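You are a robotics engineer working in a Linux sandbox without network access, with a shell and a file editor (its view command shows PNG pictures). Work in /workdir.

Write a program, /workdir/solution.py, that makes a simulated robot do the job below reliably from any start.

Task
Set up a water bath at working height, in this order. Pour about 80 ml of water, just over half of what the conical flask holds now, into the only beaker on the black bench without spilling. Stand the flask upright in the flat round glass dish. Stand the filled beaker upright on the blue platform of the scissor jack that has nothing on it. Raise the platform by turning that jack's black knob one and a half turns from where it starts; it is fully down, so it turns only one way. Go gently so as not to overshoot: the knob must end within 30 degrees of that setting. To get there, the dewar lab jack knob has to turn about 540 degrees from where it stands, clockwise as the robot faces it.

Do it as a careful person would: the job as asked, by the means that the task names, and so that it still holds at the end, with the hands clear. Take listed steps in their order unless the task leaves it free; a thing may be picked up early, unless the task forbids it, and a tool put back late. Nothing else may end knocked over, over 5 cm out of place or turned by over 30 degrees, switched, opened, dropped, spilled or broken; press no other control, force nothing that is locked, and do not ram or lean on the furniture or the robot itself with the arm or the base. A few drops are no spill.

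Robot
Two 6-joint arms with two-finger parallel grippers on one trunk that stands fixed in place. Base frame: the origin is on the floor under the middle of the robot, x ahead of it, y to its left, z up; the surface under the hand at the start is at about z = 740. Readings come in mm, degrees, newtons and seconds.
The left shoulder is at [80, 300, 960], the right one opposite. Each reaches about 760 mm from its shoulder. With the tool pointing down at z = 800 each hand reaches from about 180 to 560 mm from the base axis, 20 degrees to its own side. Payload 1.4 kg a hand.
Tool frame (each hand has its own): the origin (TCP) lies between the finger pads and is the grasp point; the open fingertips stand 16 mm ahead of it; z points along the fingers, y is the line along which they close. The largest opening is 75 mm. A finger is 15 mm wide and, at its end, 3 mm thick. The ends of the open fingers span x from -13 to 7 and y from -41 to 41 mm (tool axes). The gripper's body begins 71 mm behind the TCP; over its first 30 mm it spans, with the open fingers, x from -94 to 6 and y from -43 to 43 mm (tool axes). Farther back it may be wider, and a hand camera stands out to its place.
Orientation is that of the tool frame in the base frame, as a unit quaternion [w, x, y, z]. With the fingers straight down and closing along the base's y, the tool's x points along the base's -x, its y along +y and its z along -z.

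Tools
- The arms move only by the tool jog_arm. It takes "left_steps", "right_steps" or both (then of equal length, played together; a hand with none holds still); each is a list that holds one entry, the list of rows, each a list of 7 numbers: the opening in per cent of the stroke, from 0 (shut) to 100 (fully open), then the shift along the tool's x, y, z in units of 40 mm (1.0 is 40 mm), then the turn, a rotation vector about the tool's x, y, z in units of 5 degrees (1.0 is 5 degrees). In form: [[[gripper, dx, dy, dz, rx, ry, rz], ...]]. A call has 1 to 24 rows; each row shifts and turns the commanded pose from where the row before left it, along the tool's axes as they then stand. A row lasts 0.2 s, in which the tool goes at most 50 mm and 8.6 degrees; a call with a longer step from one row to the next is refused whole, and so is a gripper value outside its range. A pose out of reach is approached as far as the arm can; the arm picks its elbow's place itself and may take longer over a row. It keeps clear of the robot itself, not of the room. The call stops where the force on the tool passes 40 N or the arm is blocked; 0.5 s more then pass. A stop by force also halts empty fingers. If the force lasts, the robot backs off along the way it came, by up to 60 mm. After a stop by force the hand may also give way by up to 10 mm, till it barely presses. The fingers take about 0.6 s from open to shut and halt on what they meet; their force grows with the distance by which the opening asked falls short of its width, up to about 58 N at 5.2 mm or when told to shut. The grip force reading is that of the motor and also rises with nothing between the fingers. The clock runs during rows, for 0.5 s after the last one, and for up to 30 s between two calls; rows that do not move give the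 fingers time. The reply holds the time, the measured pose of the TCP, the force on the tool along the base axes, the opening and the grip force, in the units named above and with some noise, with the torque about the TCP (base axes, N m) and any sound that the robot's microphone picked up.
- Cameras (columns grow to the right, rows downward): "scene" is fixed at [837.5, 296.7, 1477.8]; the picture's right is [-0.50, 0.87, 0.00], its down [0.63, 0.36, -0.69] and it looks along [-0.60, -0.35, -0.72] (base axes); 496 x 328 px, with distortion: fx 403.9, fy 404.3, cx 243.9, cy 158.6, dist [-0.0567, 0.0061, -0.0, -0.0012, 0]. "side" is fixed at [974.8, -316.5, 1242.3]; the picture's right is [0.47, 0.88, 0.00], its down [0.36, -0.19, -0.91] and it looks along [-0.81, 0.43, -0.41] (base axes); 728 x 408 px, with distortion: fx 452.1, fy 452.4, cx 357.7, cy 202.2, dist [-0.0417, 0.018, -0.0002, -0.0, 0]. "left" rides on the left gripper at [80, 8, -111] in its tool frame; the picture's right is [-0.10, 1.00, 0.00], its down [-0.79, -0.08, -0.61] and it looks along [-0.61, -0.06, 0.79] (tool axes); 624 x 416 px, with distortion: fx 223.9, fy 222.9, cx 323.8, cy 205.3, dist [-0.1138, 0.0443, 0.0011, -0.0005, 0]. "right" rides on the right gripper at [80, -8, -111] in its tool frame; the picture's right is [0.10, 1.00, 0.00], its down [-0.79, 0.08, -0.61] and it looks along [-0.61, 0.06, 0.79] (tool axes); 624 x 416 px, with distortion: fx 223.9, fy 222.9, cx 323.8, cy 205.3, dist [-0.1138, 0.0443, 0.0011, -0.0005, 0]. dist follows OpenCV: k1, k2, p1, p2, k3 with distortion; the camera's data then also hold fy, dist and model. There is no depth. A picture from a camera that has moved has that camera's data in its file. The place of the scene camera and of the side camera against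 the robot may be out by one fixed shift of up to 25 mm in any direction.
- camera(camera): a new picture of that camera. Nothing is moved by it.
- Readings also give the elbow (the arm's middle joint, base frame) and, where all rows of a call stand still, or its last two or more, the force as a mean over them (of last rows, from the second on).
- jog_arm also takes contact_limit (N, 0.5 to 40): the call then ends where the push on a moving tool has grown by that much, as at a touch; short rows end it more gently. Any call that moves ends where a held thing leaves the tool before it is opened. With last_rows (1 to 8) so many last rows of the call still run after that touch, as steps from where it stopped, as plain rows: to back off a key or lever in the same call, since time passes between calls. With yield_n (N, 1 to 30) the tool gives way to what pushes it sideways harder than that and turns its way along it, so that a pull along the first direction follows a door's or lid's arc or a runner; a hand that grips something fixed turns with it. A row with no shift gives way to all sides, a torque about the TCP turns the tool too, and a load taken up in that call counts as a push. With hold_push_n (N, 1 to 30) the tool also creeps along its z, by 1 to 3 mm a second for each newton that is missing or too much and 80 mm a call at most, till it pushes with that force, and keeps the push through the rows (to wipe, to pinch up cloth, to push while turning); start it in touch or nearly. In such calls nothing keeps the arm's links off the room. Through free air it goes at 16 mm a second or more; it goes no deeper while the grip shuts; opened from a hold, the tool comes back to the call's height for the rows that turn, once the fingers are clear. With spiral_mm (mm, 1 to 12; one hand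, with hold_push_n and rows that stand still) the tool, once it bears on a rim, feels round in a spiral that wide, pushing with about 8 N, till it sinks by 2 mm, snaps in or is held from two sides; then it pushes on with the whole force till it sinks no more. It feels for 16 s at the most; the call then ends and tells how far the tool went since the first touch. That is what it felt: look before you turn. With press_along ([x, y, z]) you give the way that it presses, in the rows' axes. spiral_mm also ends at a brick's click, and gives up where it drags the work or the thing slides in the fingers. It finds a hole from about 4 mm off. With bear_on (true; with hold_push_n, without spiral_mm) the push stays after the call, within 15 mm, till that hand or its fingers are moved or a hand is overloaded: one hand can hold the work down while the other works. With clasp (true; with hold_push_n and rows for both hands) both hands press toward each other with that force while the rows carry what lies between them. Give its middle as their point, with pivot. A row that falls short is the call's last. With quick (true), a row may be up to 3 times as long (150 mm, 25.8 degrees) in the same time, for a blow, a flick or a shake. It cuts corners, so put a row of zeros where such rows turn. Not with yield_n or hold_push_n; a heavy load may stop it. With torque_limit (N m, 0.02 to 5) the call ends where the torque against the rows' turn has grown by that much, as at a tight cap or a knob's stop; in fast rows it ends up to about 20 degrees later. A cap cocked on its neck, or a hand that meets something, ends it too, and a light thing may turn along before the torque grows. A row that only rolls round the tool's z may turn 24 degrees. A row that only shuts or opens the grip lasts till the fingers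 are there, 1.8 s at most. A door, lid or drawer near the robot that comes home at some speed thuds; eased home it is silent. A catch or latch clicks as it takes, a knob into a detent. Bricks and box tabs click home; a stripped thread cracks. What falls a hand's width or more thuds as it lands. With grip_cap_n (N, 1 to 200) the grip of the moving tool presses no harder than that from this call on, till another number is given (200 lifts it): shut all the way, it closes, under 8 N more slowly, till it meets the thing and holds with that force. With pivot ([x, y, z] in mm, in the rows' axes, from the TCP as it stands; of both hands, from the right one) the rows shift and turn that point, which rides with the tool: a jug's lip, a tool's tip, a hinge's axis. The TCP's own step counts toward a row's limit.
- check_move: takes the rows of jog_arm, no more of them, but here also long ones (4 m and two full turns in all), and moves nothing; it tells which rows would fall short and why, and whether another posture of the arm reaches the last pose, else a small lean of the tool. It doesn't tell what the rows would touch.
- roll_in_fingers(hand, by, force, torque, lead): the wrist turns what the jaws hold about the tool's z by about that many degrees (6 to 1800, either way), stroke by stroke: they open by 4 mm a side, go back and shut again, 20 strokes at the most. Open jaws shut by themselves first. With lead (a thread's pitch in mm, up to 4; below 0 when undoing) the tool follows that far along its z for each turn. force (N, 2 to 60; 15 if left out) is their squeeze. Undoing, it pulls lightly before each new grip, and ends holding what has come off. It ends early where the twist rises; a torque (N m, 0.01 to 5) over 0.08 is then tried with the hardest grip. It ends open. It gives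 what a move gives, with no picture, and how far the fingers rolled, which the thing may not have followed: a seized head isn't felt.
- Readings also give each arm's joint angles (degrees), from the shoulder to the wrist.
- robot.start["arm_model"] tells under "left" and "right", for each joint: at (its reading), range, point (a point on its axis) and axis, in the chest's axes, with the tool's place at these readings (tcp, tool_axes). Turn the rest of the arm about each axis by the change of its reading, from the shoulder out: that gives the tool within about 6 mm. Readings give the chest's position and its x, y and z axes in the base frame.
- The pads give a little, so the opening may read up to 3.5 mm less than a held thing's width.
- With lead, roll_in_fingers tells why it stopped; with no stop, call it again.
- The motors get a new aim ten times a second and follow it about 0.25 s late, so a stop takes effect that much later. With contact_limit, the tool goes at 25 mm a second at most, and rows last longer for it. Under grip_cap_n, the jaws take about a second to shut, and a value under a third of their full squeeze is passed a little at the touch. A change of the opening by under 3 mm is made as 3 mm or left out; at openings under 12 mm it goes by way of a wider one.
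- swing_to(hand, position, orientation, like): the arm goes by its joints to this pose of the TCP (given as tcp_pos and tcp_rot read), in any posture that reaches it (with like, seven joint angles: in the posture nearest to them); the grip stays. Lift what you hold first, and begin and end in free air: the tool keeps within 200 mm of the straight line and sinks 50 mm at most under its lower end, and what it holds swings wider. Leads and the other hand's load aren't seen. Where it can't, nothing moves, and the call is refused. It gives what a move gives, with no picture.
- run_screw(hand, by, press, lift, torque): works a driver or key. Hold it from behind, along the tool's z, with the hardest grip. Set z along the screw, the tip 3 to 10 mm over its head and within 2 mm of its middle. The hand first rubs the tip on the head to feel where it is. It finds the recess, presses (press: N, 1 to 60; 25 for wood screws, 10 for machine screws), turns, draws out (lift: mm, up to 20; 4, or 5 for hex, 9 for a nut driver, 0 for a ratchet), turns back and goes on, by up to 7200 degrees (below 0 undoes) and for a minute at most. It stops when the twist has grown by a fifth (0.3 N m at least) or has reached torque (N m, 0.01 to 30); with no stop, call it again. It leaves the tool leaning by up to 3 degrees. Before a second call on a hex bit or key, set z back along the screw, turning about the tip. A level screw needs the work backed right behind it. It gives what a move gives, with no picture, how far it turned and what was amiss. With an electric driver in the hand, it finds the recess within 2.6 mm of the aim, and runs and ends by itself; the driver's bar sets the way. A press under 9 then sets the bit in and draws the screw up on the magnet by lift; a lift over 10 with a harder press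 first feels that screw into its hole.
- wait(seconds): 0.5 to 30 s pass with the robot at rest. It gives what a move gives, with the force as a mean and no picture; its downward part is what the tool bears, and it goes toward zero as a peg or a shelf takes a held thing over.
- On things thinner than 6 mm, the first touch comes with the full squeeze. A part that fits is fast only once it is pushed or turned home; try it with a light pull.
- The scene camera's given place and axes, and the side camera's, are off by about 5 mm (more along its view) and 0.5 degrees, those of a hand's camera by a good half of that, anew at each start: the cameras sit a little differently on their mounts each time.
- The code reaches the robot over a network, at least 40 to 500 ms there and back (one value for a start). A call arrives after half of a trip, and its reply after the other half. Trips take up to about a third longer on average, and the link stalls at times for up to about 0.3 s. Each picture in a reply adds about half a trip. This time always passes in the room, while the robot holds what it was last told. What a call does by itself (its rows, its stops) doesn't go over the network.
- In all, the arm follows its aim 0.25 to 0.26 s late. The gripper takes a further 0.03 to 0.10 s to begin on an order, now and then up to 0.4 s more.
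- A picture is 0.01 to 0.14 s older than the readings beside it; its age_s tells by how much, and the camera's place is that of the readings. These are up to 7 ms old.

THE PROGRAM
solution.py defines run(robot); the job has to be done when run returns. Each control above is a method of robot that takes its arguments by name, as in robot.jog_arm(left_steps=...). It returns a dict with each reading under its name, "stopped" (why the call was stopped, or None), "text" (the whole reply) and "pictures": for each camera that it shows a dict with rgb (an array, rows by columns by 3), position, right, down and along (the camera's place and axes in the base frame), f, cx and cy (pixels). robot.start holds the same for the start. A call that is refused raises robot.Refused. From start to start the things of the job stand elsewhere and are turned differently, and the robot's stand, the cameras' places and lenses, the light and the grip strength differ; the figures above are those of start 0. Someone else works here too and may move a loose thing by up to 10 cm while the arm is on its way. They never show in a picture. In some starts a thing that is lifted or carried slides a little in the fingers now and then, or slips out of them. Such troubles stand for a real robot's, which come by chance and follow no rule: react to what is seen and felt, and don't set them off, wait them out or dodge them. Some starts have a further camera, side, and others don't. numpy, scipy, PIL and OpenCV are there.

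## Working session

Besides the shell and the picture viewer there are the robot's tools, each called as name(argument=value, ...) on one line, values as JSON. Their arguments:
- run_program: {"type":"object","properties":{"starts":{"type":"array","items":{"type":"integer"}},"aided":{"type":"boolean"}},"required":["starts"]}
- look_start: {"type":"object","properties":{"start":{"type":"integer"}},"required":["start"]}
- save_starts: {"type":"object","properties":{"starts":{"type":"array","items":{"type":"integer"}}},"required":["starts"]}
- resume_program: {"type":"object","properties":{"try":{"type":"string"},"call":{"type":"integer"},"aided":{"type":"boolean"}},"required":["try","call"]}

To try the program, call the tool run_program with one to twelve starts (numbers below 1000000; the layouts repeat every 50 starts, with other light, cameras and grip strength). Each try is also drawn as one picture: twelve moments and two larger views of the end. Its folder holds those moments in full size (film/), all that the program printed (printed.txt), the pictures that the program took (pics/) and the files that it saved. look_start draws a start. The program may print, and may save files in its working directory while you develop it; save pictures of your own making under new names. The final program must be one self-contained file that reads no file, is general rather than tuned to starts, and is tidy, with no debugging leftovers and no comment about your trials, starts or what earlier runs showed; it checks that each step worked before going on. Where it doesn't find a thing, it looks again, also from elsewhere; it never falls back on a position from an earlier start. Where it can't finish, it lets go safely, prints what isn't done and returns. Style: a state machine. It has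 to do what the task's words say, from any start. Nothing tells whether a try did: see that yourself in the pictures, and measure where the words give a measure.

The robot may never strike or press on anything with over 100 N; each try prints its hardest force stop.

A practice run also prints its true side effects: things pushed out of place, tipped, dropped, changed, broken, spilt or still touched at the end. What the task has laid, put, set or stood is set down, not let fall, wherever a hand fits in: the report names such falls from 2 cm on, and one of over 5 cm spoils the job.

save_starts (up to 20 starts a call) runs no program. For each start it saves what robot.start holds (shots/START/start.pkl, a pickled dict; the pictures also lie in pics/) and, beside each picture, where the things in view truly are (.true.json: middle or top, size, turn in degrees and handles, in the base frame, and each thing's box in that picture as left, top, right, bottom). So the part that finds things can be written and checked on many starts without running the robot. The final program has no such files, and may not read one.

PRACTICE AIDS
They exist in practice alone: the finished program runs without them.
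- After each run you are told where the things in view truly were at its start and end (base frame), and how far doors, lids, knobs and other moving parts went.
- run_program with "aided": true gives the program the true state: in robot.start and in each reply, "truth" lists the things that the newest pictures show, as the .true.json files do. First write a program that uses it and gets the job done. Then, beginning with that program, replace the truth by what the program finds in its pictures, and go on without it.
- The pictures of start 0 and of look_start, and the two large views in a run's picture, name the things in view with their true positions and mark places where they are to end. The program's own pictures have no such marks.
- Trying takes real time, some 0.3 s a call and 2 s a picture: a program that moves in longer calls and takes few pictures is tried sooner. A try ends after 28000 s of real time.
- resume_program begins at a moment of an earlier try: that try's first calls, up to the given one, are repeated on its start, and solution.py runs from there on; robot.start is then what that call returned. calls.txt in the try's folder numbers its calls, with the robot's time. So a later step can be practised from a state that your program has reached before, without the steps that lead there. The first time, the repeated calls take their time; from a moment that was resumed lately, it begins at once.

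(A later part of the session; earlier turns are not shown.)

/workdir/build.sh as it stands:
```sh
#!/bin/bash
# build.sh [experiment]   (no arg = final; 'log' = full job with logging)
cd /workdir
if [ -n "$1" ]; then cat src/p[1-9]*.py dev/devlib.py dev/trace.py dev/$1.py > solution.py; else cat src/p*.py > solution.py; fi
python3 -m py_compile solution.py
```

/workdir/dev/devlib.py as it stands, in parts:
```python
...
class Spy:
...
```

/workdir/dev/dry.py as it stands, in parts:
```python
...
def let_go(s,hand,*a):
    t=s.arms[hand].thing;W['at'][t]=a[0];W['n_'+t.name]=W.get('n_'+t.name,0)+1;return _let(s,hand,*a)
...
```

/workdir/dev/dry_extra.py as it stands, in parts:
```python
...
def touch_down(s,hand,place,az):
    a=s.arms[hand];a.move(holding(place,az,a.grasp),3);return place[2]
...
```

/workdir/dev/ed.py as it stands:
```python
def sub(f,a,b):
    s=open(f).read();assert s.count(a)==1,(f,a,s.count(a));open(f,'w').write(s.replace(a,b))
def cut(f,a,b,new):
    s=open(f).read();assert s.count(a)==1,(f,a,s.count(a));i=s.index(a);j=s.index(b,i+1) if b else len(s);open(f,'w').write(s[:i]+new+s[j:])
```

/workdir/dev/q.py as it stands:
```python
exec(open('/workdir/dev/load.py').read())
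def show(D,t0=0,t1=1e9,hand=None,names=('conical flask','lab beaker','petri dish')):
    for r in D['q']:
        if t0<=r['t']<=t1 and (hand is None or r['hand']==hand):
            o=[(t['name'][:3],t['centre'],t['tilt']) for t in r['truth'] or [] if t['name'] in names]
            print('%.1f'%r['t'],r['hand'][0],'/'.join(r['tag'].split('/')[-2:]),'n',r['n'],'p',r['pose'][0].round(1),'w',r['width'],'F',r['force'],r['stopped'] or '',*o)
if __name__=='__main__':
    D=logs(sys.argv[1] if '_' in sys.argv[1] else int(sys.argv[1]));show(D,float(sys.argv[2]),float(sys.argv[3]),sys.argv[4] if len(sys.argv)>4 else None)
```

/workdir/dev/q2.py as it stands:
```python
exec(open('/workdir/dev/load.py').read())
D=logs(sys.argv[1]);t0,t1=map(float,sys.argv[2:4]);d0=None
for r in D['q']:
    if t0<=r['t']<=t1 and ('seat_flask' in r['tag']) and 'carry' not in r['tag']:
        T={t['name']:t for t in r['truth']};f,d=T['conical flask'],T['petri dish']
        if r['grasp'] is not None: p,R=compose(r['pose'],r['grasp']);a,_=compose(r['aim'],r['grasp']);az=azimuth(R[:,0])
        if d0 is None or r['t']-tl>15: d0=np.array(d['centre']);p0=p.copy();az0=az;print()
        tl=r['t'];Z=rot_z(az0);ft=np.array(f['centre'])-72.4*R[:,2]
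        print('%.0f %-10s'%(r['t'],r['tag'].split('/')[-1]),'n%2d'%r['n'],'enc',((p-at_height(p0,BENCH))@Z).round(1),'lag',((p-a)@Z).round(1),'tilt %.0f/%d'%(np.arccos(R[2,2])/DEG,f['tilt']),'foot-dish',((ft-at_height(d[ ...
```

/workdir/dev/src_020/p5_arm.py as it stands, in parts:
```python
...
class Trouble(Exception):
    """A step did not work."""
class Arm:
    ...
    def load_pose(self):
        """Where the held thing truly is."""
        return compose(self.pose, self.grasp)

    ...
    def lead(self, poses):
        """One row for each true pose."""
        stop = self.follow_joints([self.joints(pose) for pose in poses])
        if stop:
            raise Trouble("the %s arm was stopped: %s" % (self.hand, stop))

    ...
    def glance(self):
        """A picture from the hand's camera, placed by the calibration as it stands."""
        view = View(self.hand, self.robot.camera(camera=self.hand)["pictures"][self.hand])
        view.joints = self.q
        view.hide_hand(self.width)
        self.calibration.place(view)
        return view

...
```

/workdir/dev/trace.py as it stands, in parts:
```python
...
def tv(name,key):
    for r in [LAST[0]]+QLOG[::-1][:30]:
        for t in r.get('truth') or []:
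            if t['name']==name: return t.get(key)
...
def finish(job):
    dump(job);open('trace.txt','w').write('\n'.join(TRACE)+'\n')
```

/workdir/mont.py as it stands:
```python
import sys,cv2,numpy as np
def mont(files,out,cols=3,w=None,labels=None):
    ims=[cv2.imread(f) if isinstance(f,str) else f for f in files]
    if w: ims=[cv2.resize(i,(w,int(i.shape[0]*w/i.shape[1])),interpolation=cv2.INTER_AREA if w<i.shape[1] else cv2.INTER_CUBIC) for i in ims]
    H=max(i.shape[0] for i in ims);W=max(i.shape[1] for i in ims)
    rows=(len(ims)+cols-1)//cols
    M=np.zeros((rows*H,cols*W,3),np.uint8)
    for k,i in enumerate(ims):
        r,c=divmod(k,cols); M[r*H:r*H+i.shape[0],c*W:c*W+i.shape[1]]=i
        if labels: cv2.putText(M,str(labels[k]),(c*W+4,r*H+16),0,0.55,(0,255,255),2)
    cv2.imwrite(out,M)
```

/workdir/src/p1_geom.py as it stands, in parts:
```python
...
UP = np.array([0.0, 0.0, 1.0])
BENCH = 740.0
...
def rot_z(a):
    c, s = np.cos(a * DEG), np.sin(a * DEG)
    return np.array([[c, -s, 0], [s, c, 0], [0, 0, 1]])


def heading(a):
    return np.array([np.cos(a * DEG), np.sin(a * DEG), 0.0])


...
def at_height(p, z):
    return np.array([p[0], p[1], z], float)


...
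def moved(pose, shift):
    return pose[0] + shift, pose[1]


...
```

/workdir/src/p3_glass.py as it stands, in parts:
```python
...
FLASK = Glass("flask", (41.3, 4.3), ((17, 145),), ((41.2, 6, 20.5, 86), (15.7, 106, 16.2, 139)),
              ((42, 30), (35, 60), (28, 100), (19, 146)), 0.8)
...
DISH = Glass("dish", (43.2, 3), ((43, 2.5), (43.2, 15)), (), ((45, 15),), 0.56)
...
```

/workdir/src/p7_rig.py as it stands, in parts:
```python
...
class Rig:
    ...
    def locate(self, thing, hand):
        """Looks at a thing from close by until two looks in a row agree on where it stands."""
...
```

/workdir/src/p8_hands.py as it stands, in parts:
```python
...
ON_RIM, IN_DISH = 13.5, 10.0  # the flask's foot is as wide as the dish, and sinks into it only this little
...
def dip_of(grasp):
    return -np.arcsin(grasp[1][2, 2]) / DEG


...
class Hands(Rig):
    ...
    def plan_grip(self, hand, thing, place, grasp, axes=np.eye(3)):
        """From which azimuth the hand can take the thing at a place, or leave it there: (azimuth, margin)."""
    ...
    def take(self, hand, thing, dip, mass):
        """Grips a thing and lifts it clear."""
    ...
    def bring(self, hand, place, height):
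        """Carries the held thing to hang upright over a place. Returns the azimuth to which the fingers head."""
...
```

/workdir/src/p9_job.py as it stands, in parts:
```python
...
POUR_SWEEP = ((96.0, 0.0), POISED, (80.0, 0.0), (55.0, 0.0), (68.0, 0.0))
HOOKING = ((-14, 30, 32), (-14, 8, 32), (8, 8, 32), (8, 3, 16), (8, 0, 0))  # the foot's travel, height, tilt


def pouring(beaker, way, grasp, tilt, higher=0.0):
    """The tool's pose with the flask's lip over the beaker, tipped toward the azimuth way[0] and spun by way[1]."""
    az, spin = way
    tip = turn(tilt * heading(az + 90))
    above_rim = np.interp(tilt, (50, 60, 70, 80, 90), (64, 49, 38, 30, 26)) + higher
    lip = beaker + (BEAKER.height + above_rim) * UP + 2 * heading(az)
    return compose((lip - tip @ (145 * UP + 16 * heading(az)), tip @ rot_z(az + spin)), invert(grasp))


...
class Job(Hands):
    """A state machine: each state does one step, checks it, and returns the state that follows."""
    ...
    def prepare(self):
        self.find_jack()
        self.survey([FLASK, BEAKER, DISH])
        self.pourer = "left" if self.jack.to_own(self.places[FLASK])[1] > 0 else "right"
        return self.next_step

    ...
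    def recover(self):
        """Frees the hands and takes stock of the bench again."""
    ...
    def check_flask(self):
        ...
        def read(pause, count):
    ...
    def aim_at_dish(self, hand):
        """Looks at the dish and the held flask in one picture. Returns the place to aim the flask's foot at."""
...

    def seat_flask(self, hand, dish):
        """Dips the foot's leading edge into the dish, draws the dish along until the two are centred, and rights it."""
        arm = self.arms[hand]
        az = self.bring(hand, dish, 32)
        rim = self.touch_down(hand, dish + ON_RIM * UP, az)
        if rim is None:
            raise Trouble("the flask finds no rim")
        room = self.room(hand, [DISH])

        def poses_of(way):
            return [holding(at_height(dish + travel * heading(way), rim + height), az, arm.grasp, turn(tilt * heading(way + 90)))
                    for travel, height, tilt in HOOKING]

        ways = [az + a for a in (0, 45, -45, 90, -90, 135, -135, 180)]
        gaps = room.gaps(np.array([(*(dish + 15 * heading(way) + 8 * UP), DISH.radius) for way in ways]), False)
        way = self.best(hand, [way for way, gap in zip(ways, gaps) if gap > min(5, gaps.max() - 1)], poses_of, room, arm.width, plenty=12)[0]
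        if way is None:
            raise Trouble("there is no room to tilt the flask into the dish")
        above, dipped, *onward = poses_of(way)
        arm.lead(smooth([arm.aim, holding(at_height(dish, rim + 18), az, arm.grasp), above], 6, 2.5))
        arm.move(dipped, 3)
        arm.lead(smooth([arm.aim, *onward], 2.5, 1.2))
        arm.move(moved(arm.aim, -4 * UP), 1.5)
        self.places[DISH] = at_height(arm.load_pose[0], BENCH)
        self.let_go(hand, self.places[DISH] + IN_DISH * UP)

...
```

```bash
cd /workdir && python3 dev/q2.py 025_start2 0 999; python3 dev/q2.py 025_start27 0 999; grep -n "FIT\|take\|check_grip" runs/025_start2/trace.txt; python3 dev/q.py 025_start13 80 100 | cut -c1-300;python3 dev/q.py 025_start2 110 150 | cut -c1-150
```

```text
116 touch_down n 8 enc [ 0.   0.  18.8] lag [-1.1 -0.1 -0.7] tilt 0/1 foot-dish [-1. -3. 20.] dish [0. 0.] 0 Fz 0
118 touch_down n 2 enc [ 0.3 -0.4 16.4] lag [-0.7 -0.5 -0.1] tilt 0/1 foot-dish [ 0. -3. 18.] dish [0. 0.] 0 Fz -0
119 touch_down n 2 enc [ 0.7 -0.2 13.1] lag [-0.4 -0.4 -0.4] tilt 0/0 foot-dish [ 0. -3. 15.] dish [0. 0.] 0 Fz 0
120 touch_down n 2 enc [ 1.3  0.3 11.9] lag [0.3 0.2 1.4] tilt 0/0 foot-dish [ 1. -2. 14.] dish [0. 0.] 0 Fz 1
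121 touch_down n 2 enc [ 2.4  0.4 11.2] lag [1.3 0.3 3.7] tilt 0/0 foot-dish [ 1. -1. 13.] dish [ 1. -1.] 0 Fz 2
126 seat_flask n20 enc [-13.1   2.2  41.1] lag [-0.1  2.1 -0.1] tilt 32/18 foot-dish [-7.  2. 38.] dish [ 1. -1.] 0 Fz -4
129 seat_flask n11 enc [-12.7   2.4  33.2] lag [ 0.2  2.3 14. ] tilt 32/15 foot-dish [-10.   1.  31.] dish [ 4. -1.] 15 Fz 7
139 seat_flask n39 enc [14.5  2.7 15.6] lag [5.4 2.5 4.4] tilt 1/14 foot-dish [19.  2. 16.] dish [ 1. -1.] 0 Fz -2
141 seat_flask n 6 enc [17.1  2.7 14.6] lag [8.1 2.5 7.4] tilt 1/13 foot-dish [21.  1. 16.] dish [ 1. -1.] 0 Fz 2
142 let_go     n 2 enc [16.8  2.4 14.7] lag [-0.3 -0.3  0.1] tilt 1/13 foot-dish [21.  2. 16.] dish [ 1. -1.] 0 Fz -0
144 let_go     n 2 enc [16.8  2.4 14.7] lag [-0.3 -0.3  0.1] tilt 1/20 foot-dish [74.  7.  8.] dish [ 1. -1.] 0 Fz -0
147 let_go     n13 enc [16.8  2.4 14.7] lag [-0.3 -0.3  0.1] tilt 1/20 foot-dish [74.  7.  8.] dish [ 1. -1.] 0 Fz -3

102 touch_down n 8 enc [ 0.   0.  18.8] lag [-2.3 -0.9 -0.7] tilt 0/1 foot-dish [-5. -1. 16.] dish [0. 0.] 0 Fz -0
103 touch_down n 2 enc [-0.1  0.3 17.7] lag [-2.4 -0.6  1.2] tilt 0/1 foot-dish [-5. -2. 15.] dish [-0.  1.] 0 Fz 3
104 touch_down n 2 enc [ 0.   0.5 17.5] lag [-2.2 -0.4  4. ] tilt 0/1 foot-dish [-5. -2. 15.] dish [-0.  1.] 0 Fz 7
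109 seat_flask n20 enc [-13.3   0.   46.3] lag [-1.5 -0.8 -1.2] tilt 32/31 foot-dish [-21.  -1.  45.] dish [-0.  1.] 0 Fz -5
112 seat_flask n11 enc [-13.3   0.1  25.6] lag [-1.6 -0.8  0. ] tilt 32/31 foot-dish [-22.  -1.  24.] dish [-0.  1.] 0 Fz -0
121 seat_flask n39 enc [ 8.7  2.  19. ] lag [-1.6  1.   1.5] tilt 1/1 foot-dish [-4.  2. 16.] dish [ 7. -1.] 0 Fz 0
122 seat_flask n 6 enc [10.1  1.  17.5] lag [-0.2  0.1  4. ] tilt 0/1 foot-dish [-5.  1. 15.] dish [ 8. -1.] 0 Fz 4
123 let_go     n 2 enc [ 9.8  1.2 17.7] lag [-0.2  0.1  0.2] tilt 0/1 foot-dish [-4. -0. 15.] dish [ 7. -0.] 0 Fz 1
125 let_go     n 2 enc [ 9.8  1.2 17.7] lag [-0.2  0.1  0.2] tilt 0/8 foot-dish [ 6. -1. 11.] dish [ 6. -0.] 0 Fz -0
128 let_go     n13 enc [ 9.8  1.2 17.7] lag [-0.2  0.1  0.2] tilt 0/8 foot-dish [ 6. -1. 11.] dish [ 6. -0.] 0 Fz 1

172 touch_down n 8 enc [ 0.   0.  18.1] lag [-0.8 -1.5 -1.4] tilt 0/3 foot-dish [-9.  3. 21.] dish [0. 0.] 0 Fz -0
173 touch_down n 2 enc [-0.4  1.1 15.5] lag [-1.2 -0.4 -1. ] tilt 0/3 foot-dish [-9.  4. 19.] dish [0. 0.] 0 Fz 1
174 touch_down n 2 enc [-0.5  0.3 12.9] lag [-1.3 -1.2 -0.6] tilt 0/3 foot-dish [-9.  4. 16.] dish [0. 0.] 0 Fz 0
175 touch_down n 2 enc [-0.8  0.6 12.7] lag [-1.6 -0.9  2.2] tilt 0/3 foot-dish [-9.  3. 16.] dish [0. 0.] 0 Fz 3
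179 seat_flask n20 enc [-14.6  -0.2  41.4] lag [-1.4 -1.6 -1.2] tilt 32/29 foot-dish [-22.   4.  48.] dish [0. 0.] 0 Fz -4
182 seat_flask n11 enc [-14.5   1.2  19.4] lag [-1.3 -0.3 -1.3] tilt 32/29 foot-dish [-22.   5.  26.] dish [0. 0.] 0 Fz -1
191 seat_flask n39 enc [ 8.   2.1 13.1] lag [-0.9  0.6  0.4] tilt 0/3 foot-dish [-6. -0. 16.] dish [6. 5.] 0 Fz -3
193 seat_flask n 6 enc [11.9  1.6 10.2] lag [3.1 0.1 1.6] tilt 1/3 foot-dish [-3.  0. 14.] dish [6. 5.] 0 Fz -0
194 let_go     n 2 enc [11.5  0.7 10. ] lag [-0.4 -0.9 -0.2] tilt 1/3 foot-dish [-2.  0. 14.] dish [5. 4.] 0 Fz -3
195 let_go     n 2 enc [11.5  0.7 10. ] lag [-0.4 -0.9 -0.2] tilt 1/1 foot-dish [ 1.  0. 12.] dish [6. 5.] 0 Fz 0
198 let_go     n13 enc [11.5  0.7 10. ] lag [-0.4 -0.9 -0.2] tilt 1/1 foot-dish [ 1.  0. 12.] dish [6. 5.] 0 Fz -2

250 touch_down n 8 enc [ 0.   0.  18.4] lag [-2.5 -0.9 -1.1] tilt 1/1 foot-dish [-14.  -3.  20.] dish [0. 0.] 0 Fz -2
251 touch_down n 2 enc [ 0.5 -0.3 15.5] lag [-2.  -1.2 -1. ] tilt 0/1 foot-dish [-14.  -3.  17.] dish [0. 0.] 0 Fz 2
252 touch_down n 2 enc [ 0.4 -0.7 13.3] lag [-2.  -1.6 -0.2] tilt 0/1 foot-dish [-15.  -3.  15.] dish [0. 0.] 0 Fz 1
253 touch_down n 2 enc [ 0.  -0.2 13. ] lag [-2.5 -1.1  2.5] tilt 0/1 foot-dish [-14.  -3.  15.] dish [0. 0.] 1 Fz 6
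257 seat_flask n20 enc [-13.6  -0.6  41. ] lag [-2.1 -1.6 -2. ] tilt 32/31 foot-dish [-29.  -2.  46.] dish [0. 0.] 0 Fz -5
260 seat_flask n11 enc [-13.1  -1.6  20.5] lag [-1.5 -2.5 -0.5] tilt 32/31 foot-dish [-28.  -4.  25.] dish [0. 0.] 0 Fz -1
269 seat_flask n39 enc [ 8.8  1.5 13.9] lag [-1.7  0.5  0.9] tilt 1/1 foot-dish [-6.  0. 15.] dish [ 0. -1.] 0 Fz -2
271 seat_flask n 6 enc [ 9.5  1.2 13. ] lag [-1.   0.3  4. ] tilt 0/1 foot-dish [-6. -0. 15.] dish [ 0. -1.] 0 Fz 7
272 let_go     n 3 enc [ 9.7  0.9 13.3] lag [ 0.2 -0.3  0.3] tilt 0/1 foot-dish [-7. -0. 15.] dish [ 1. -1.] 0 Fz 0
273 let_go     n 2 enc [ 9.7  0.9 13.3] lag [ 0.2 -0.3  0.3] tilt 0/12 foot-dish [ 8.  1. 12.] dish [ 1. -1.] 0 Fz -0
276 let_go     n13 enc [ 9.7  0.9 13.3] lag [ 0.2 -0.3  0.3] tilt 0/12 foot-dish [ 8.  1. 12.] dish [ 1. -1.] 0 Fz -0
6:  103 FIT flask foot shift [-0.  -1.  -1.5] ddip 0.0 m 1.05 true tilt 1
7:  103 FIT flask foot shift [  4.4  -1.  -12. ] ddip 2.0 m 0.82 true tilt 1
8:  103 FIT flask foot shift [-1.  -1.5  0. ] ddip -0.5 m 1.23 true tilt 1
9:  103 check_grip ['right'] ->  [(36.6, np.float64(54.2))]
10:103 take ['right', 'flask', 55] -> None [(36.6, np.float64(54.2))]
11:  109 FIT flask foot shift [0. 0. 3.] ddip 0.0 m 1.05 true tilt 0
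12:  109 FIT flask foot shift [ 13.8   1.  -15.9] ddip 6.0 m 0.82 true tilt 0
13:  109 FIT flask foot shift [ 2.  0. -0.] ddip 1.0 m 1.22 true tilt 0
14:  109 check_grip ['right'] ->  [(36.6, np.float64(55.2))]
29:230 take !! Trouble('not found: the flask')
81.6 r take/close_in n 9 p [ 579.6 -128.6  859.1] w 75.1 F [-5.1 -1.5  0.5]  ('con', [586.0, -129.0, 812.0], 0) ('lab', [493.0, 279.0, 787.0], 0) ('pet', [455.0, -320.0, 747.0], 0)
82.6 r take/close_in n 2 p [ 582.1 -127.5  856.8] w 75.1 F [-4.4 -1.5  0.5]  ('con', [586.0, -129.0, 812.0], 0) ('lab', [493.0, 279.0, 787.0], 0) ('pet', [455.0, -320.0, 747.0], 0)
83.6 r take/close_in n 2 p [ 581.7 -127.3  856.1] w 75.1 F [4.1 0.9 0.1]  ('con', [586.0, -129.0, 812.0], 0) ('lab', [493.0, 279.0, 787.0], 0) ('pet', [455.0, -320.0, 747.0], 0)
85.0 r take n 2 p [ 579.6 -126.9  853.7] w 35.8 F [2.62 0.86 0.08]  ('con', [586.0, -129.0, 813.0], 0) ('lab', [493.0, 279.0, 787.0], 0) ('pet', [455.0, -320.0, 747.0], 0)
86.6 r take n 5 p [ 580.3 -127.3  853.9] w 35.8 F [-4.3 -1.  -2.1]  ('con', [586.0, -129.0, 813.0], 0) ('lab', [493.0, 279.0, 787.0], 0) ('pet', [455.0, -320.0, 747.0], 0)
88.6 r take n 7 p [ 579.7 -130.4  876.3] w 35.8 F [ 0.6 -0.1 -4.8]  ('con', [584.0, -131.0, 834.0], 1) ('lab', [493.0, 279.0, 787.0], 0) ('pet', [455.0, -320.0, 747.0], 0)
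89.6 r take/check_grip n 2 p [ 579.9 -130.4  876.5] w 35.8 F [-0.39  0.38 -5.18]  ('con', [584.0, -131.0, 834.0], 1) ('lab', [493.0, 279.0, 787.0], 0) ('pet', [455.0, -320.0, 747.0], 0)
92.4 r aim_at_dish/carry n 33 p [ 584.9 -153.7  928.5] w 0.0 F [-0.5  0.2 -0.5] stopped in row 6 (right hand): the held thing left the tool; the commanded pose is now the measured one ('con', [584.0, -139.0, 812.0], 0) ('lab', [493.0, 279.0, 787.0], 0) ('pet', [455.0, -320.0, 747.0], 0)
113.7 r seat_flask/carry n 12 p [ 439.9 -238.7  886. ] w 36.6 F [-4.2 -2.7 -4.2]  ('con', [446.0, -229.0, 844.0], 0) ('lab', [411.0, 176.0, 787.0], 0)
116.2 r seat_flask/touch_down n 8 p [ 440.2 -238.4  874.1] w 36.6 F [ 0.1 -0.8  0. ]  ('con', [446.0, -229.0, 832.0], 1) ('lab', [411.0, 176.0, 787.0]
117.5 r seat_flask/touch_down n 2 p [ 440.3 -238.7  871.7] w 36.6 F [-0.4 -0.1 -0.3]  ('con', [447.0, -229.0, 830.0], 1) ('lab', [411.0, 176.0, 787.0]
118.8 r seat_flask/touch_down n 2 p [ 440.7 -238.6  868.4] w 36.6 F [-0.9 -0.7  0.2]  ('con', [447.0, -229.0, 827.0], 0) ('lab', [411.0, 176.0, 787.0]
120.1 r seat_flask/touch_down n 2 p [ 440.7 -237.9  867.1] w 36.6 F [-0.5  0.1  1. ]  ('con', [447.0, -228.0, 826.0], 0) ('lab', [411.0, 176.0, 787.0]
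121.4 r seat_flask/touch_down n 2 p [ 441.5 -237.9  866.5] w 36.6 F [-0.9 -0.6  1.9]  ('con', [448.0, -228.0, 825.0], 0) ('lab', [411.0, 176.0, 787.0]
126.3 r seat_flask n 20 p [ 486.7 -229.2  878.1] w 36.1 F [-8.3 -1.6 -3.5]  ('con', [478.0, -221.0, 839.0], 18) ('lab', [411.0, 176.0, 787.0], 0) ('pe
129.4 r seat_flask n 11 p [ 486.  -229.2  870.8] w 36.1 F [5.1 0.9 6.8]  ('con', [477.0, -221.0, 833.0], 15) ('lab', [411.0, 176.0, 787.0], 0) ('pet',
139.0 r seat_flask n 39 p [ 451.9 -234.2  870.9] w 36.1 F [ 5.7  1.3 -2.5]  ('con', [465.0, -223.0, 828.0], 14) ('lab', [411.0, 176.0, 787.0], 0) ('pe
141.1 r seat_flask n 6 p [ 453.3 -233.9  869.9] w 36.1 F [ 0.2 -1.   1.7]  ('con', [466.0, -223.0, 828.0], 13) ('lab', [411.0, 176.0, 787.0], 0) ('pet
142.4 r seat_flask/let_go n 2 p [ 453.3 -234.   870. ] w 36.1 F [-0.1 -0.7 -0.2]  ('con', [466.0, -222.0, 828.0], 13) ('lab', [411.0, 176.0, 787.0], 0
143.9 r seat_flask/let_go n 2 p [ 453.3 -233.8  870. ] w 75.0 F [-0.49 -0.91 -0.25]  ('con', [517.0, -209.0, 820.0], 20) ('lab', [411.0, 176.0, 787.0]
147.4 r seat_flask/let_go n 13 p [ 409.3 -240.8  930. ] w 75.0 F [ 0.2 -0.8 -2.9]  ('con', [517.0, -209.0, 820.0], 20) ('lab', [411.0, 176.0, 787.0], 
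149.7 r check_flask n 4 p [ 405.6 -267.5  915.4] w 75.0 F [-3.8  1.3 -1.7]  ('con', [517.0, -209.0, 820.0], 20) ('lab', [411.0, 176.0, 787.0], 0) ('pe
```

View /workdir/runs/025_start2/film.png

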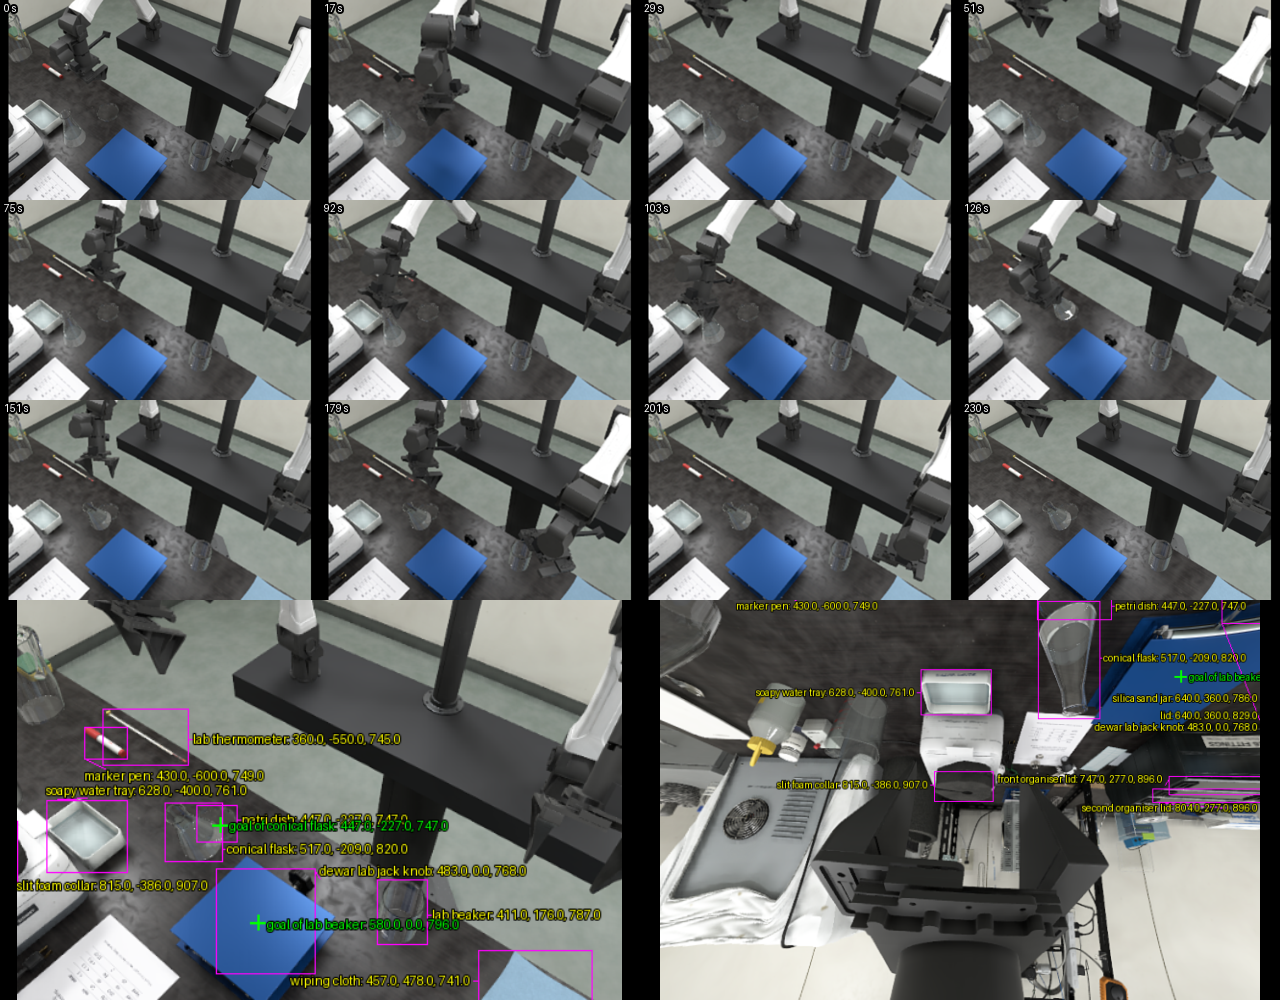

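```bash
cd /workdir && ls runs; cat > dev/tmp.py <<'E'
exec(open('/workdir/dev/load.py').read())
for f in sorted(glob.glob('runs/0[12]*/log.pkl')):
    if int(f[5:8])<15: continue
    try: Q=pickle.load(open(f,'rb'))['q']
    except Exception as e: continue
    held=False
    for r in Q:
        if r['hand']!='right' or not r['truth']: continue
        T={t['name']:t for t in r['truth']};F=T.get('conical flask')
        if r.get('grasp') is not None and 25<r['width']<45 and r['tag'].endswith('take/check_grip') and F:
            print(f[5:16],'t %.0f'%r['t'],'dip %.0f'%dip_of(r['grasp']),'h %.1f'%(r['pose'][0][2]-F['centre'][2]+72.4),'w',r['width'],'gf',r.get('gf'))
E
python3 dev/tmp.py; sed -n '/def seat_flask/,/# ---- the knob/p' dev/src_020/p9_job.py
```

```text
004_start0
005_start0
005_start6
006_start2
007_start2
008_start0
008_start15
008_start20
008_start27
008_start4
008_start9
009_start9
010_start0
010_start15
010_start20
010_start27
010_start33
010_start4
010_start47
010_start9
011_start2
012_start2
013_start0
013_start1
013_start2
014_start2
014_start6
015_start2
015_start6
016_start2
017_start6
017_start9
018_start0
018_start1
018_start3
019_start0
019_start9
020_start2
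020_start4
020_start6
021_start19
021_start4
021_start6
022_start27
022_start4
022_start6
023_start2
023_start27
023_start31
024_start2
024_start27
024_start31
025_start13
025_start2
025_start27
015_start2/ t 102 dip 55 h 118.2 w 34.5 gf 57.5
015_start2/ t 170 dip 55 h 116.4 w 34.5 gf 58.4
015_start2/ t 229 dip 55 h 115.3 w 34.3 gf 57.3
015_start2/ t 291 dip 54 h 115.0 w 34.5 gf 57.9
015_start6/ t 88 dip 55 h 117.9 w 35.1 gf 59.5
015_start6/ t 150 dip 55 h 112.6 w 33.2 gf 58.5
016_start2/ t 100 dip 54 h 120.0 w 34.3 gf 58.1
017_start6/ t 87 dip 55 h 142.4 w 37.0 gf 59.5
017_start9/ t 81 dip 55 h 118.7 w 34.7 gf 60.4
018_start1/ t 278 dip 14 h 120.1 w 35.2 gf 56.5
018_start1/ t 443 dip 54 h 118.4 w 34.6 gf 55.7
018_start3/ t 140 dip 15 h 115.3 w 34.6 gf 50.0
018_start3/ t 333 dip 55 h 116.8 w 34.8 gf 50.2
019_start0/ t 75 dip 55 h 117.6 w 34.6 gf 58.3
019_start9/ t 82 dip 55 h 115.4 w 36.0 gf 60.0
020_start2/ t 103 dip 15 h 117.7 w 35.2 gf 57.6
020_start4/ t 77 dip 15 h 116.4 w 35.2 gf 58.2
020_start6/ t 94 dip 15 h 150.0 w 37.0 gf 59.3
020_start6/ t 162 dip 15 h 116.5 w 35.9 gf 58.6
021_start19 t 121 dip 16 h 115.1 w 35.3 gf 56.6
021_start19 t 274 dip 55 h 117.2 w 35.0 gf 56.1
021_start4/ t 77 dip 15 h 115.8 w 35.2 gf 58.5
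021_start6/ t 91 dip 15 h 118.0 w 36.1 gf 59.2
022_start27 t 131 dip 15 h 118.1 w 35.8 gf 49.7
022_start27 t 300 dip 55 h 116.0 w 34.2 gf 49.8
022_start27 t 413 dip 55 h 115.1 w 34.2 gf 49.9
022_start4/ t 77 dip 15 h 116.2 w 35.2 gf 58.5
022_start4/ t 145 dip 15 h 115.4 w 35.2 gf 59.4
022_start4/ t 298 dip 55 h 117.4 w 34.4 gf 58.9
022_start6/ t 142 dip 15 h 120.7 w 36.3 gf 58.7
022_start6/ t 319 dip 55 h 117.3 w 35.1 gf 59.5
023_start2/ t 104 dip 55 h 118.6 w 36.3 gf 58.0
023_start2/ t 182 dip 55 h 115.6 w 33.8 gf 57.8
023_start2/ t 257 dip 54 h 111.7 w 33.4 gf 58.1
023_start2/ t 337 dip 54 h 113.3 w 33.4 gf 58.2
023_start2/ t 419 dip 55 h 114.6 w 33.6 gf 57.7
023_start27 t 85 dip 55 h 116.6 w 35.3 gf 50.0
023_start27 t 159 dip 55 h 114.3 w 35.0 gf 49.7
023_start31 t 88 dip 55 h 116.7 w 34.9 gf 52.6
023_start31 t 159 dip 55 h 114.1 w 34.4 gf 51.9
024_start2/ t 104 dip 55 h 117.3 w 36.8 gf 57.9
024_start2/ t 186 dip 55 h 116.7 w 33.4 gf 57.6
024_start2/ t 263 dip 55 h 113.5 w 32.9 gf 58.4
024_start2/ t 347 dip 55 h 115.3 w 33.6 gf 58.0
024_start2/ t 422 dip 54 h 108.6 w 32.7 gf 58.0
024_start27 t 86 dip 55 h 115.9 w 35.6 gf 49.8
024_start31 t 90 dip 55 h 115.9 w 35.1 gf 52.5
024_start31 t 167 dip 55 h 114.1 w 35.5 gf 53.0
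024_start31 t 240 dip 55 h 113.2 w 37.6 gf 52.9
025_start13 t 90 dip 55 h 114.9 w 35.8 gf 50.9
025_start2/ t 103 dip 55 h 117.6 w 36.6 gf 57.4
025_start27 t 89 dip 55 h 115.8 w 35.4 gf 49.5
025_start27 t 160 dip 55 h 113.0 w 33.7 gf 50.0
025_start27 t 237 dip 55 h 114.1 w 34.9 gf 49.4
    def seat_flask(self, hand, aim):
        """Sets the foot on the dish's rim, then lightly here and there until it sinks in; lets go if it does."""
        arm = self.arms[hand]
        az = self.bring(hand, aim, 30)

        def touch(ahead, aside):
            arm.move(holding(aim + rot_z(az) @ [ahead, aside, IN_DISH + 10], az, arm.grasp), 5)
            arm.settle(tries=3)
            arm.move(moved(arm.aim, -15 * UP), 2.5)
            arm.rest(2)
            return arm.load_pose[0][2] - BENCH

        rim = touch(8, 0)
        for offset in SEAT_OFFSETS if rim > IN_DISH - 1 else ():
            if IN_DISH - 3 < touch(*offset) < rim - 1.05:
                arm.relax()
                self.places[DISH] = at_height(arm.load_pose[0], BENCH)
                self.let_go(hand, self.places[DISH] + IN_DISH * UP)
                return True
        arm.move(moved(arm.aim, 25 * UP), 6)
        return False

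    # ---- the knob
```

```bash
cd /workdir && cp -r src dev/src_025 && python3 - <<'E'
exec(open('dev/ed.py').read())
f='src/p9_job.py'
cut(f,'HOOKING = ','\n\n\ndef pouring','RUBBING = ((0, 720, 1000, 1200), (0, 9, 9, 0))  # degrees round the dish, and mm from its middle')
cut(f,'    def seat_flask(self, hand, dish):','    # ---- the knob','''    def seat_flask(self, hand, dish):
        """Rubs the foot lightly round on the dish's rim; where it drops in, it stays in and takes the dish along."""
        arm = self.arms[hand]
        if self.touch_down(hand, dish + ON_RIM * UP, self.bring(hand, dish, 32)) is None:
            raise Trouble("the flask finds no rim")
        middle = moved(arm.aim, -2 * UP)
        for k in range(0, 1200, 120):
            arm.lead([moved(middle, np.interp(a, *RUBBING) * heading(a)) for a in range(k + 20, k + 121, 20)])
        self.places[DISH] = at_height(arm.load_pose[0], BENCH)
        self.let_go(hand, self.places[DISH] + IN_DISH * UP)

''')
E
cat > dev/e8.py <<'E'
def run(robot):
    job=JOB[0]=Job(Spy(robot))
    try:
        job.prepare();h=job.pourer;arm=job.arms[h];job.locate(DISH,h)
        def T():
            return np.array(tv('conical flask','centre')),np.array(tv('petri dish','centre')),tv('conical flask','tilt')
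        for e in ((0,0),(0,7),(-7,0),(6,-6),(-5,-8)):
          try:
            job.take(h,FLASK,55,.26)
            d=job.aim_at_dish(h);d0=T()[1];az=job.plan_grip(h,FLASK,d+IN_DISH*UP,arm.grasp)[0];t0=LAST[0]['time_s']
            job.seat_flask(h,d+rot_z(az)@[*e,0])
            arm.glance();f,d1,tilt=T()
            print(e,'t',t0,'flask-dish',((f-d1)@rot_z(az)).round(),'tilt',tilt,'dish moved',((d1-d0)@rot_z(az))[:2].round(),flush=True)
            job.check_flask()
          except Trouble as x: print(x);job.recover()
    except Exception as e: print(repr(e))
    finally: finish(job)
E
./build.sh e8
```

```text
(no output)
```

run_program(starts=[31,2], aided=true)

```text
start 31: the program ran to its end; ended at 471 s after 285 calls; force stops 0; side effects: none; picture: runs/026_start31/film.png
truly, at the start (base frame, mm): conical flask middle [419.0, -253.0, 812.0], turned 15.0 degrees; lab beaker middle [590.0, 184.0, 787.0], turned 108.0 degrees; petri dish middle [221.0, -98.0, 747.0], turned 16.0 degrees; dewar lab jack top top [516.0, -92.0, 796.0], turned -135.0 degrees; dewar lab jack knob middle [448.0, -23.0, 768.0], turned to -0.0 degrees (shut 0.0, open 5040.0); soapy water tray middle [267.0, -409.0, 761.0], turned -135.0 degrees; ultrasonic cleaner start key middle [467.0, -457.0, 815.0], slid to -0.0 (shut 0.0, open 2.0); foam pad middle [409.0, -528.0, 882.0]; slit foam collar middle [409.0, -532.0, 907.0]; ultrasonic cleaner lid middle [400.0, -536.0, 867.0], turned to -0.0 degrees (shut 0.0, open 100.0); ultrasonic cleaner middle [408.0, -541.0, 802.0], turned -136.0 degrees; spare lead plug middle [513.0, -453.0, 748.0], turned -135.0 degrees; dewar lab jack platform middle [516.0, -92.0, 793.0], slid to -0.0 (shut 0.0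, open 126.0); dewar lab jack upper outer arm middle [539.0, -114.0, 779.0], turned to -0.0 degrees (shut -2.0, open 62.0); dewar lab jack upper inner arm middle [494.0, -70.0, 779.0], turned to -0.0 degrees (shut -2.0, open 62.0); dewar lab jack lower outer arm middle [547.0, -123.0, 764.0], turned to -0.0 degrees (shut -2.0, open 62.0)
truly, at the end (base frame, mm): conical flask middle [236.0, -65.0, 823.0], turned -9.0 degrees; lab beaker middle [590.0, 184.0, 787.0], turned 108.0 degrees; petri dish middle [235.0, -73.0, 747.0], turned 26.0 degrees; dewar lab jack top top [516.0, -92.0, 796.0], turned -135.0 degrees; dewar lab jack knob middle [448.0, -23.0, 768.0], turned to -0.0 degrees (shut 0.0, open 5040.0); slit foam collar middle [409.0, -532.0, 907.0]; foam pad middle [409.0, -528.0, 882.0]; ultrasonic cleaner lid middle [400.0, -536.0, 867.0], turned to -0.0 degrees (shut 0.0, open 100.0); ultrasonic cleaner start key middle [467.0, -457.0, 815.0], slid to -0.0 (shut 0.0, open 2.0); ultrasonic cleaner middle [408.0, -541.0, 802.0], turned -136.0 degrees; spare lead plug middle [513.0, -453.0, 748.0], turned -135.0 degrees; soapy water tray middle [267.0, -409.0, 761.0], turned -135.0 degrees; lower rod holder bolt middle [556.0, -699.0, 1075.0], turned to 0.0 degrees (shut 0.0, open 360.0); method sheet middle [593.0, -375.0, 740.0], its own corners [[568.0, -219.0, 740.0], [438.0, -346.0, 740.0], [617.0, -530.0, 740.0], [748.0, -404.0, 740.0]], 100% lying open; lower rod holder middle [530.0, -725.0, 1078.0], slid to 0.0 (shut 0.0, open 170.0); dewar lab jack platform middle [516.0, -92.0, 793.0], slid to -0.0 (shut 0.0, open 126.0)
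truly, parts that move: dewar lab jack knob turns from 0 (shut) to 5040 (open) degrees: -0 at the start, -0 to -0 on the way, -0 at the end; ultrasonic cleaner start key slides from 0 (shut) to 2 (open) mm: -0 at the start, -0 to -0 on the way, -0 at the end; ultrasonic cleaner lid turns from 0 (shut) to 100 (open) degrees: -0 at the start, -0 to -0 on the way, -0 at the end; dewar lab jack platform slides from 0 (shut) to 126 (open) mm: -0 at the start, -0 to -0 on the way, -0 at the end; dewar lab jack upper outer arm turns from -2 (shut) to 62 (open) degrees: -0 at the start, -0 to -0 on the way, -0 at the end; dewar lab jack upper inner arm turns from -2 (shut) to 62 (open) degrees: -0 at the start, -0 to -0 on the way, -0 at the end; dewar lab jack lower outer arm turns from -2 (shut) to 62 (open) degrees: -0 at the start, -0 to -0 on the way, -0 at the end; dewar lab jack lower inner arm turns from -2 (shut) to 62 (open) degrees: -0 at the start, -0 to -0 on the way, -0 at the end
(0, 0) t 96.5 flask-dish [ 0.  0. 77.] tilt 1 dish moved [8. 5.]
(0, 7) t 174.7 flask-dish [-2. -3. 76.] tilt 8 dish moved [-1.  2.]
the flask does not sit in the dish
(-7, 0) t 264.1 flask-dish [ 7. -1. 76.] tilt 12 dish moved [ 7. -1.]
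the flask does not sit in the dish
(6, -6) t 343.6 flask-dish [-1.  1. 77.] tilt 4 dish moved [ 9. -3.]
(-5, -8) t 420.2 flask-dish [ 6.  5. 76.] tilt 13 dish moved [1. 2.]
the flask does not sit in the dish

start 2: the program ran to its end; ended at 495 s after 273 calls; force stops 0; side effects: none; picture: runs/026_start2/film.png
truly, at the start (base frame, mm): conical flask middle [608.0, -241.0, 812.0], turned 26.0 degrees; lab beaker middle [411.0, 176.0, 787.0], turned 62.0 degrees; petri dish middle [446.0, -226.0, 747.0], turned -30.0 degrees; dewar lab jack top top [580.0, 0.0, 796.0], turned -90.0 degrees; dewar lab jack knob middle [483.0, 0.0, 768.0], turned to -0.0 degrees (shut 0.0, open 5040.0); wiping cloth middle [457.0, 478.0, 741.0], its own corners [[334.0, 604.0, 741.0], [330.0, 365.0, 741.0], [571.0, 358.0, 741.0], [576.0, 597.0, 741.0]], 100% lying open; lid middle [640.0, 360.0, 829.0], turned -90.0 degrees; silica sand jar middle [640.0, 360.0, 786.0], turned -90.0 degrees; soapy water tray middle [628.0, -400.0, 761.0], turned -90.0 degrees; lid middle [640.0, 440.0, 829.0], turned -90.0 degrees; lab thermometer middle [360.0, -550.0, 745.0], turned -90.0 degrees; silica gel jar middle [640.0, 440.0, 786.0], turned -90.0 degrees; marker pen middle [430.0, -600.0, 749.0], turned -90.0 degrees; dewar lab jack thrust collar middle [490.0, 0.0, 768.0], slid to -0.0 (shut -2.0, open 70.0); front organiser lid middle [747.0, 277.0, 896.0], turned to -0.0 degrees (shut 0.0, open 100.0); dewar lab jack lower inner arm middle [536.0, 0.0, 764.0], turned to -0.0 degrees (shut -2.0, open 62.0)
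truly, at the end (base frame, mm): conical flask middle [461.0, -258.0, 824.0], turned 26.0 degrees; lab beaker middle [411.0, 176.0, 787.0], turned 62.0 degrees; petri dish middle [462.0, -257.0, 747.0], turned -5.0 degrees; dewar lab jack top top [580.0, 0.0, 796.0], turned -90.0 degrees; dewar lab jack knob middle [483.0, 0.0, 768.0], turned to -0.0 degrees (shut 0.0, open 5040.0); lid middle [640.0, 360.0, 829.0], turned -90.0 degrees; lid middle [640.0, 440.0, 829.0], turned -90.0 degrees; wiping cloth middle [457.0, 478.0, 741.0], its own corners [[334.0, 604.0, 741.0], [330.0, 365.0, 741.0], [571.0, 358.0, 741.0], [576.0, 597.0, 741.0]], 100% lying open; silica sand jar middle [640.0, 360.0, 786.0], turned -90.0 degrees; soapy water tray middle [628.0, -400.0, 761.0], turned -90.0 degrees; front organiser lid middle [747.0, 277.0, 896.0], turned to -0.0 degrees (shut 0.0, open 100.0); lab thermometer middle [360.0, -550.0, 745.0], turned -90.0 degrees; silica gel jar middle [640.0, 440.0, 786.0], turned -90.0 degrees; marker pen middle [430.0, -600.0, 749.0], turned -90.0 degrees; slit foam collar middle [815.0, -386.0, 907.0]; foam pad middle [812.0, -384.0, 882.0]
truly, parts that move: dewar lab jack knob turns from 0 (shut) to 5040 (open) degrees: -0 at the start, -0 to -0 on the way, -0 at the end; dewar lab jack thrust collar slides from -2 (shut) to 70 (open) mm: -0 at the start, -0 to -0 on the way, -0 at the end; front organiser lid turns from 0 (shut) to 100 (open) degrees: -0 at the start, -0 to -0 on the way, -0 at the end; dewar lab jack lower inner arm turns from -2 (shut) to 62 (open) degrees: -0 at the start, -0 to -0 on the way, -0 at the end; dewar lab jack upper inner arm turns from -2 (shut) to 62 (open) degrees: -0 at the start, -0 to -0 on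 the way, -0 at the end; dewar lab jack platform slides from 0 (shut) to 126 (open) mm: -0 at the start, -0 to -0 on the way, -0 at the end; dewar lab jack upper outer arm turns from -2 (shut) to 62 (open) degrees: -0 at the start, -0 to -0 on the way, -0 at the end; dewar lab jack lower outer arm turns from -2 (shut) to 62 (open) degrees: -0 at the start, -0 to -0 on the way, -0 at the end
(0, 0) t 110.3 flask-dish [ 0.  0. 77.] tilt 0 dish moved [ 7. -4.]
(0, 7) t 190.4 flask-dish [-1. -1. 77.] tilt 2 dish moved [8. 3.]
(-7, 0) t 271.8 flask-dish [-2.  0. 77.] tilt 3 dish moved [-3. -7.]
(6, -6) t 352.7 flask-dish [-5. -0. 76.] tilt 8 dish moved [  8. -11.]
the flask does not sit in the dish
(-5, -8) t 442.5 flask-dish [-1. -1. 77.] tilt 6 dish moved [ -5. -14.]
```

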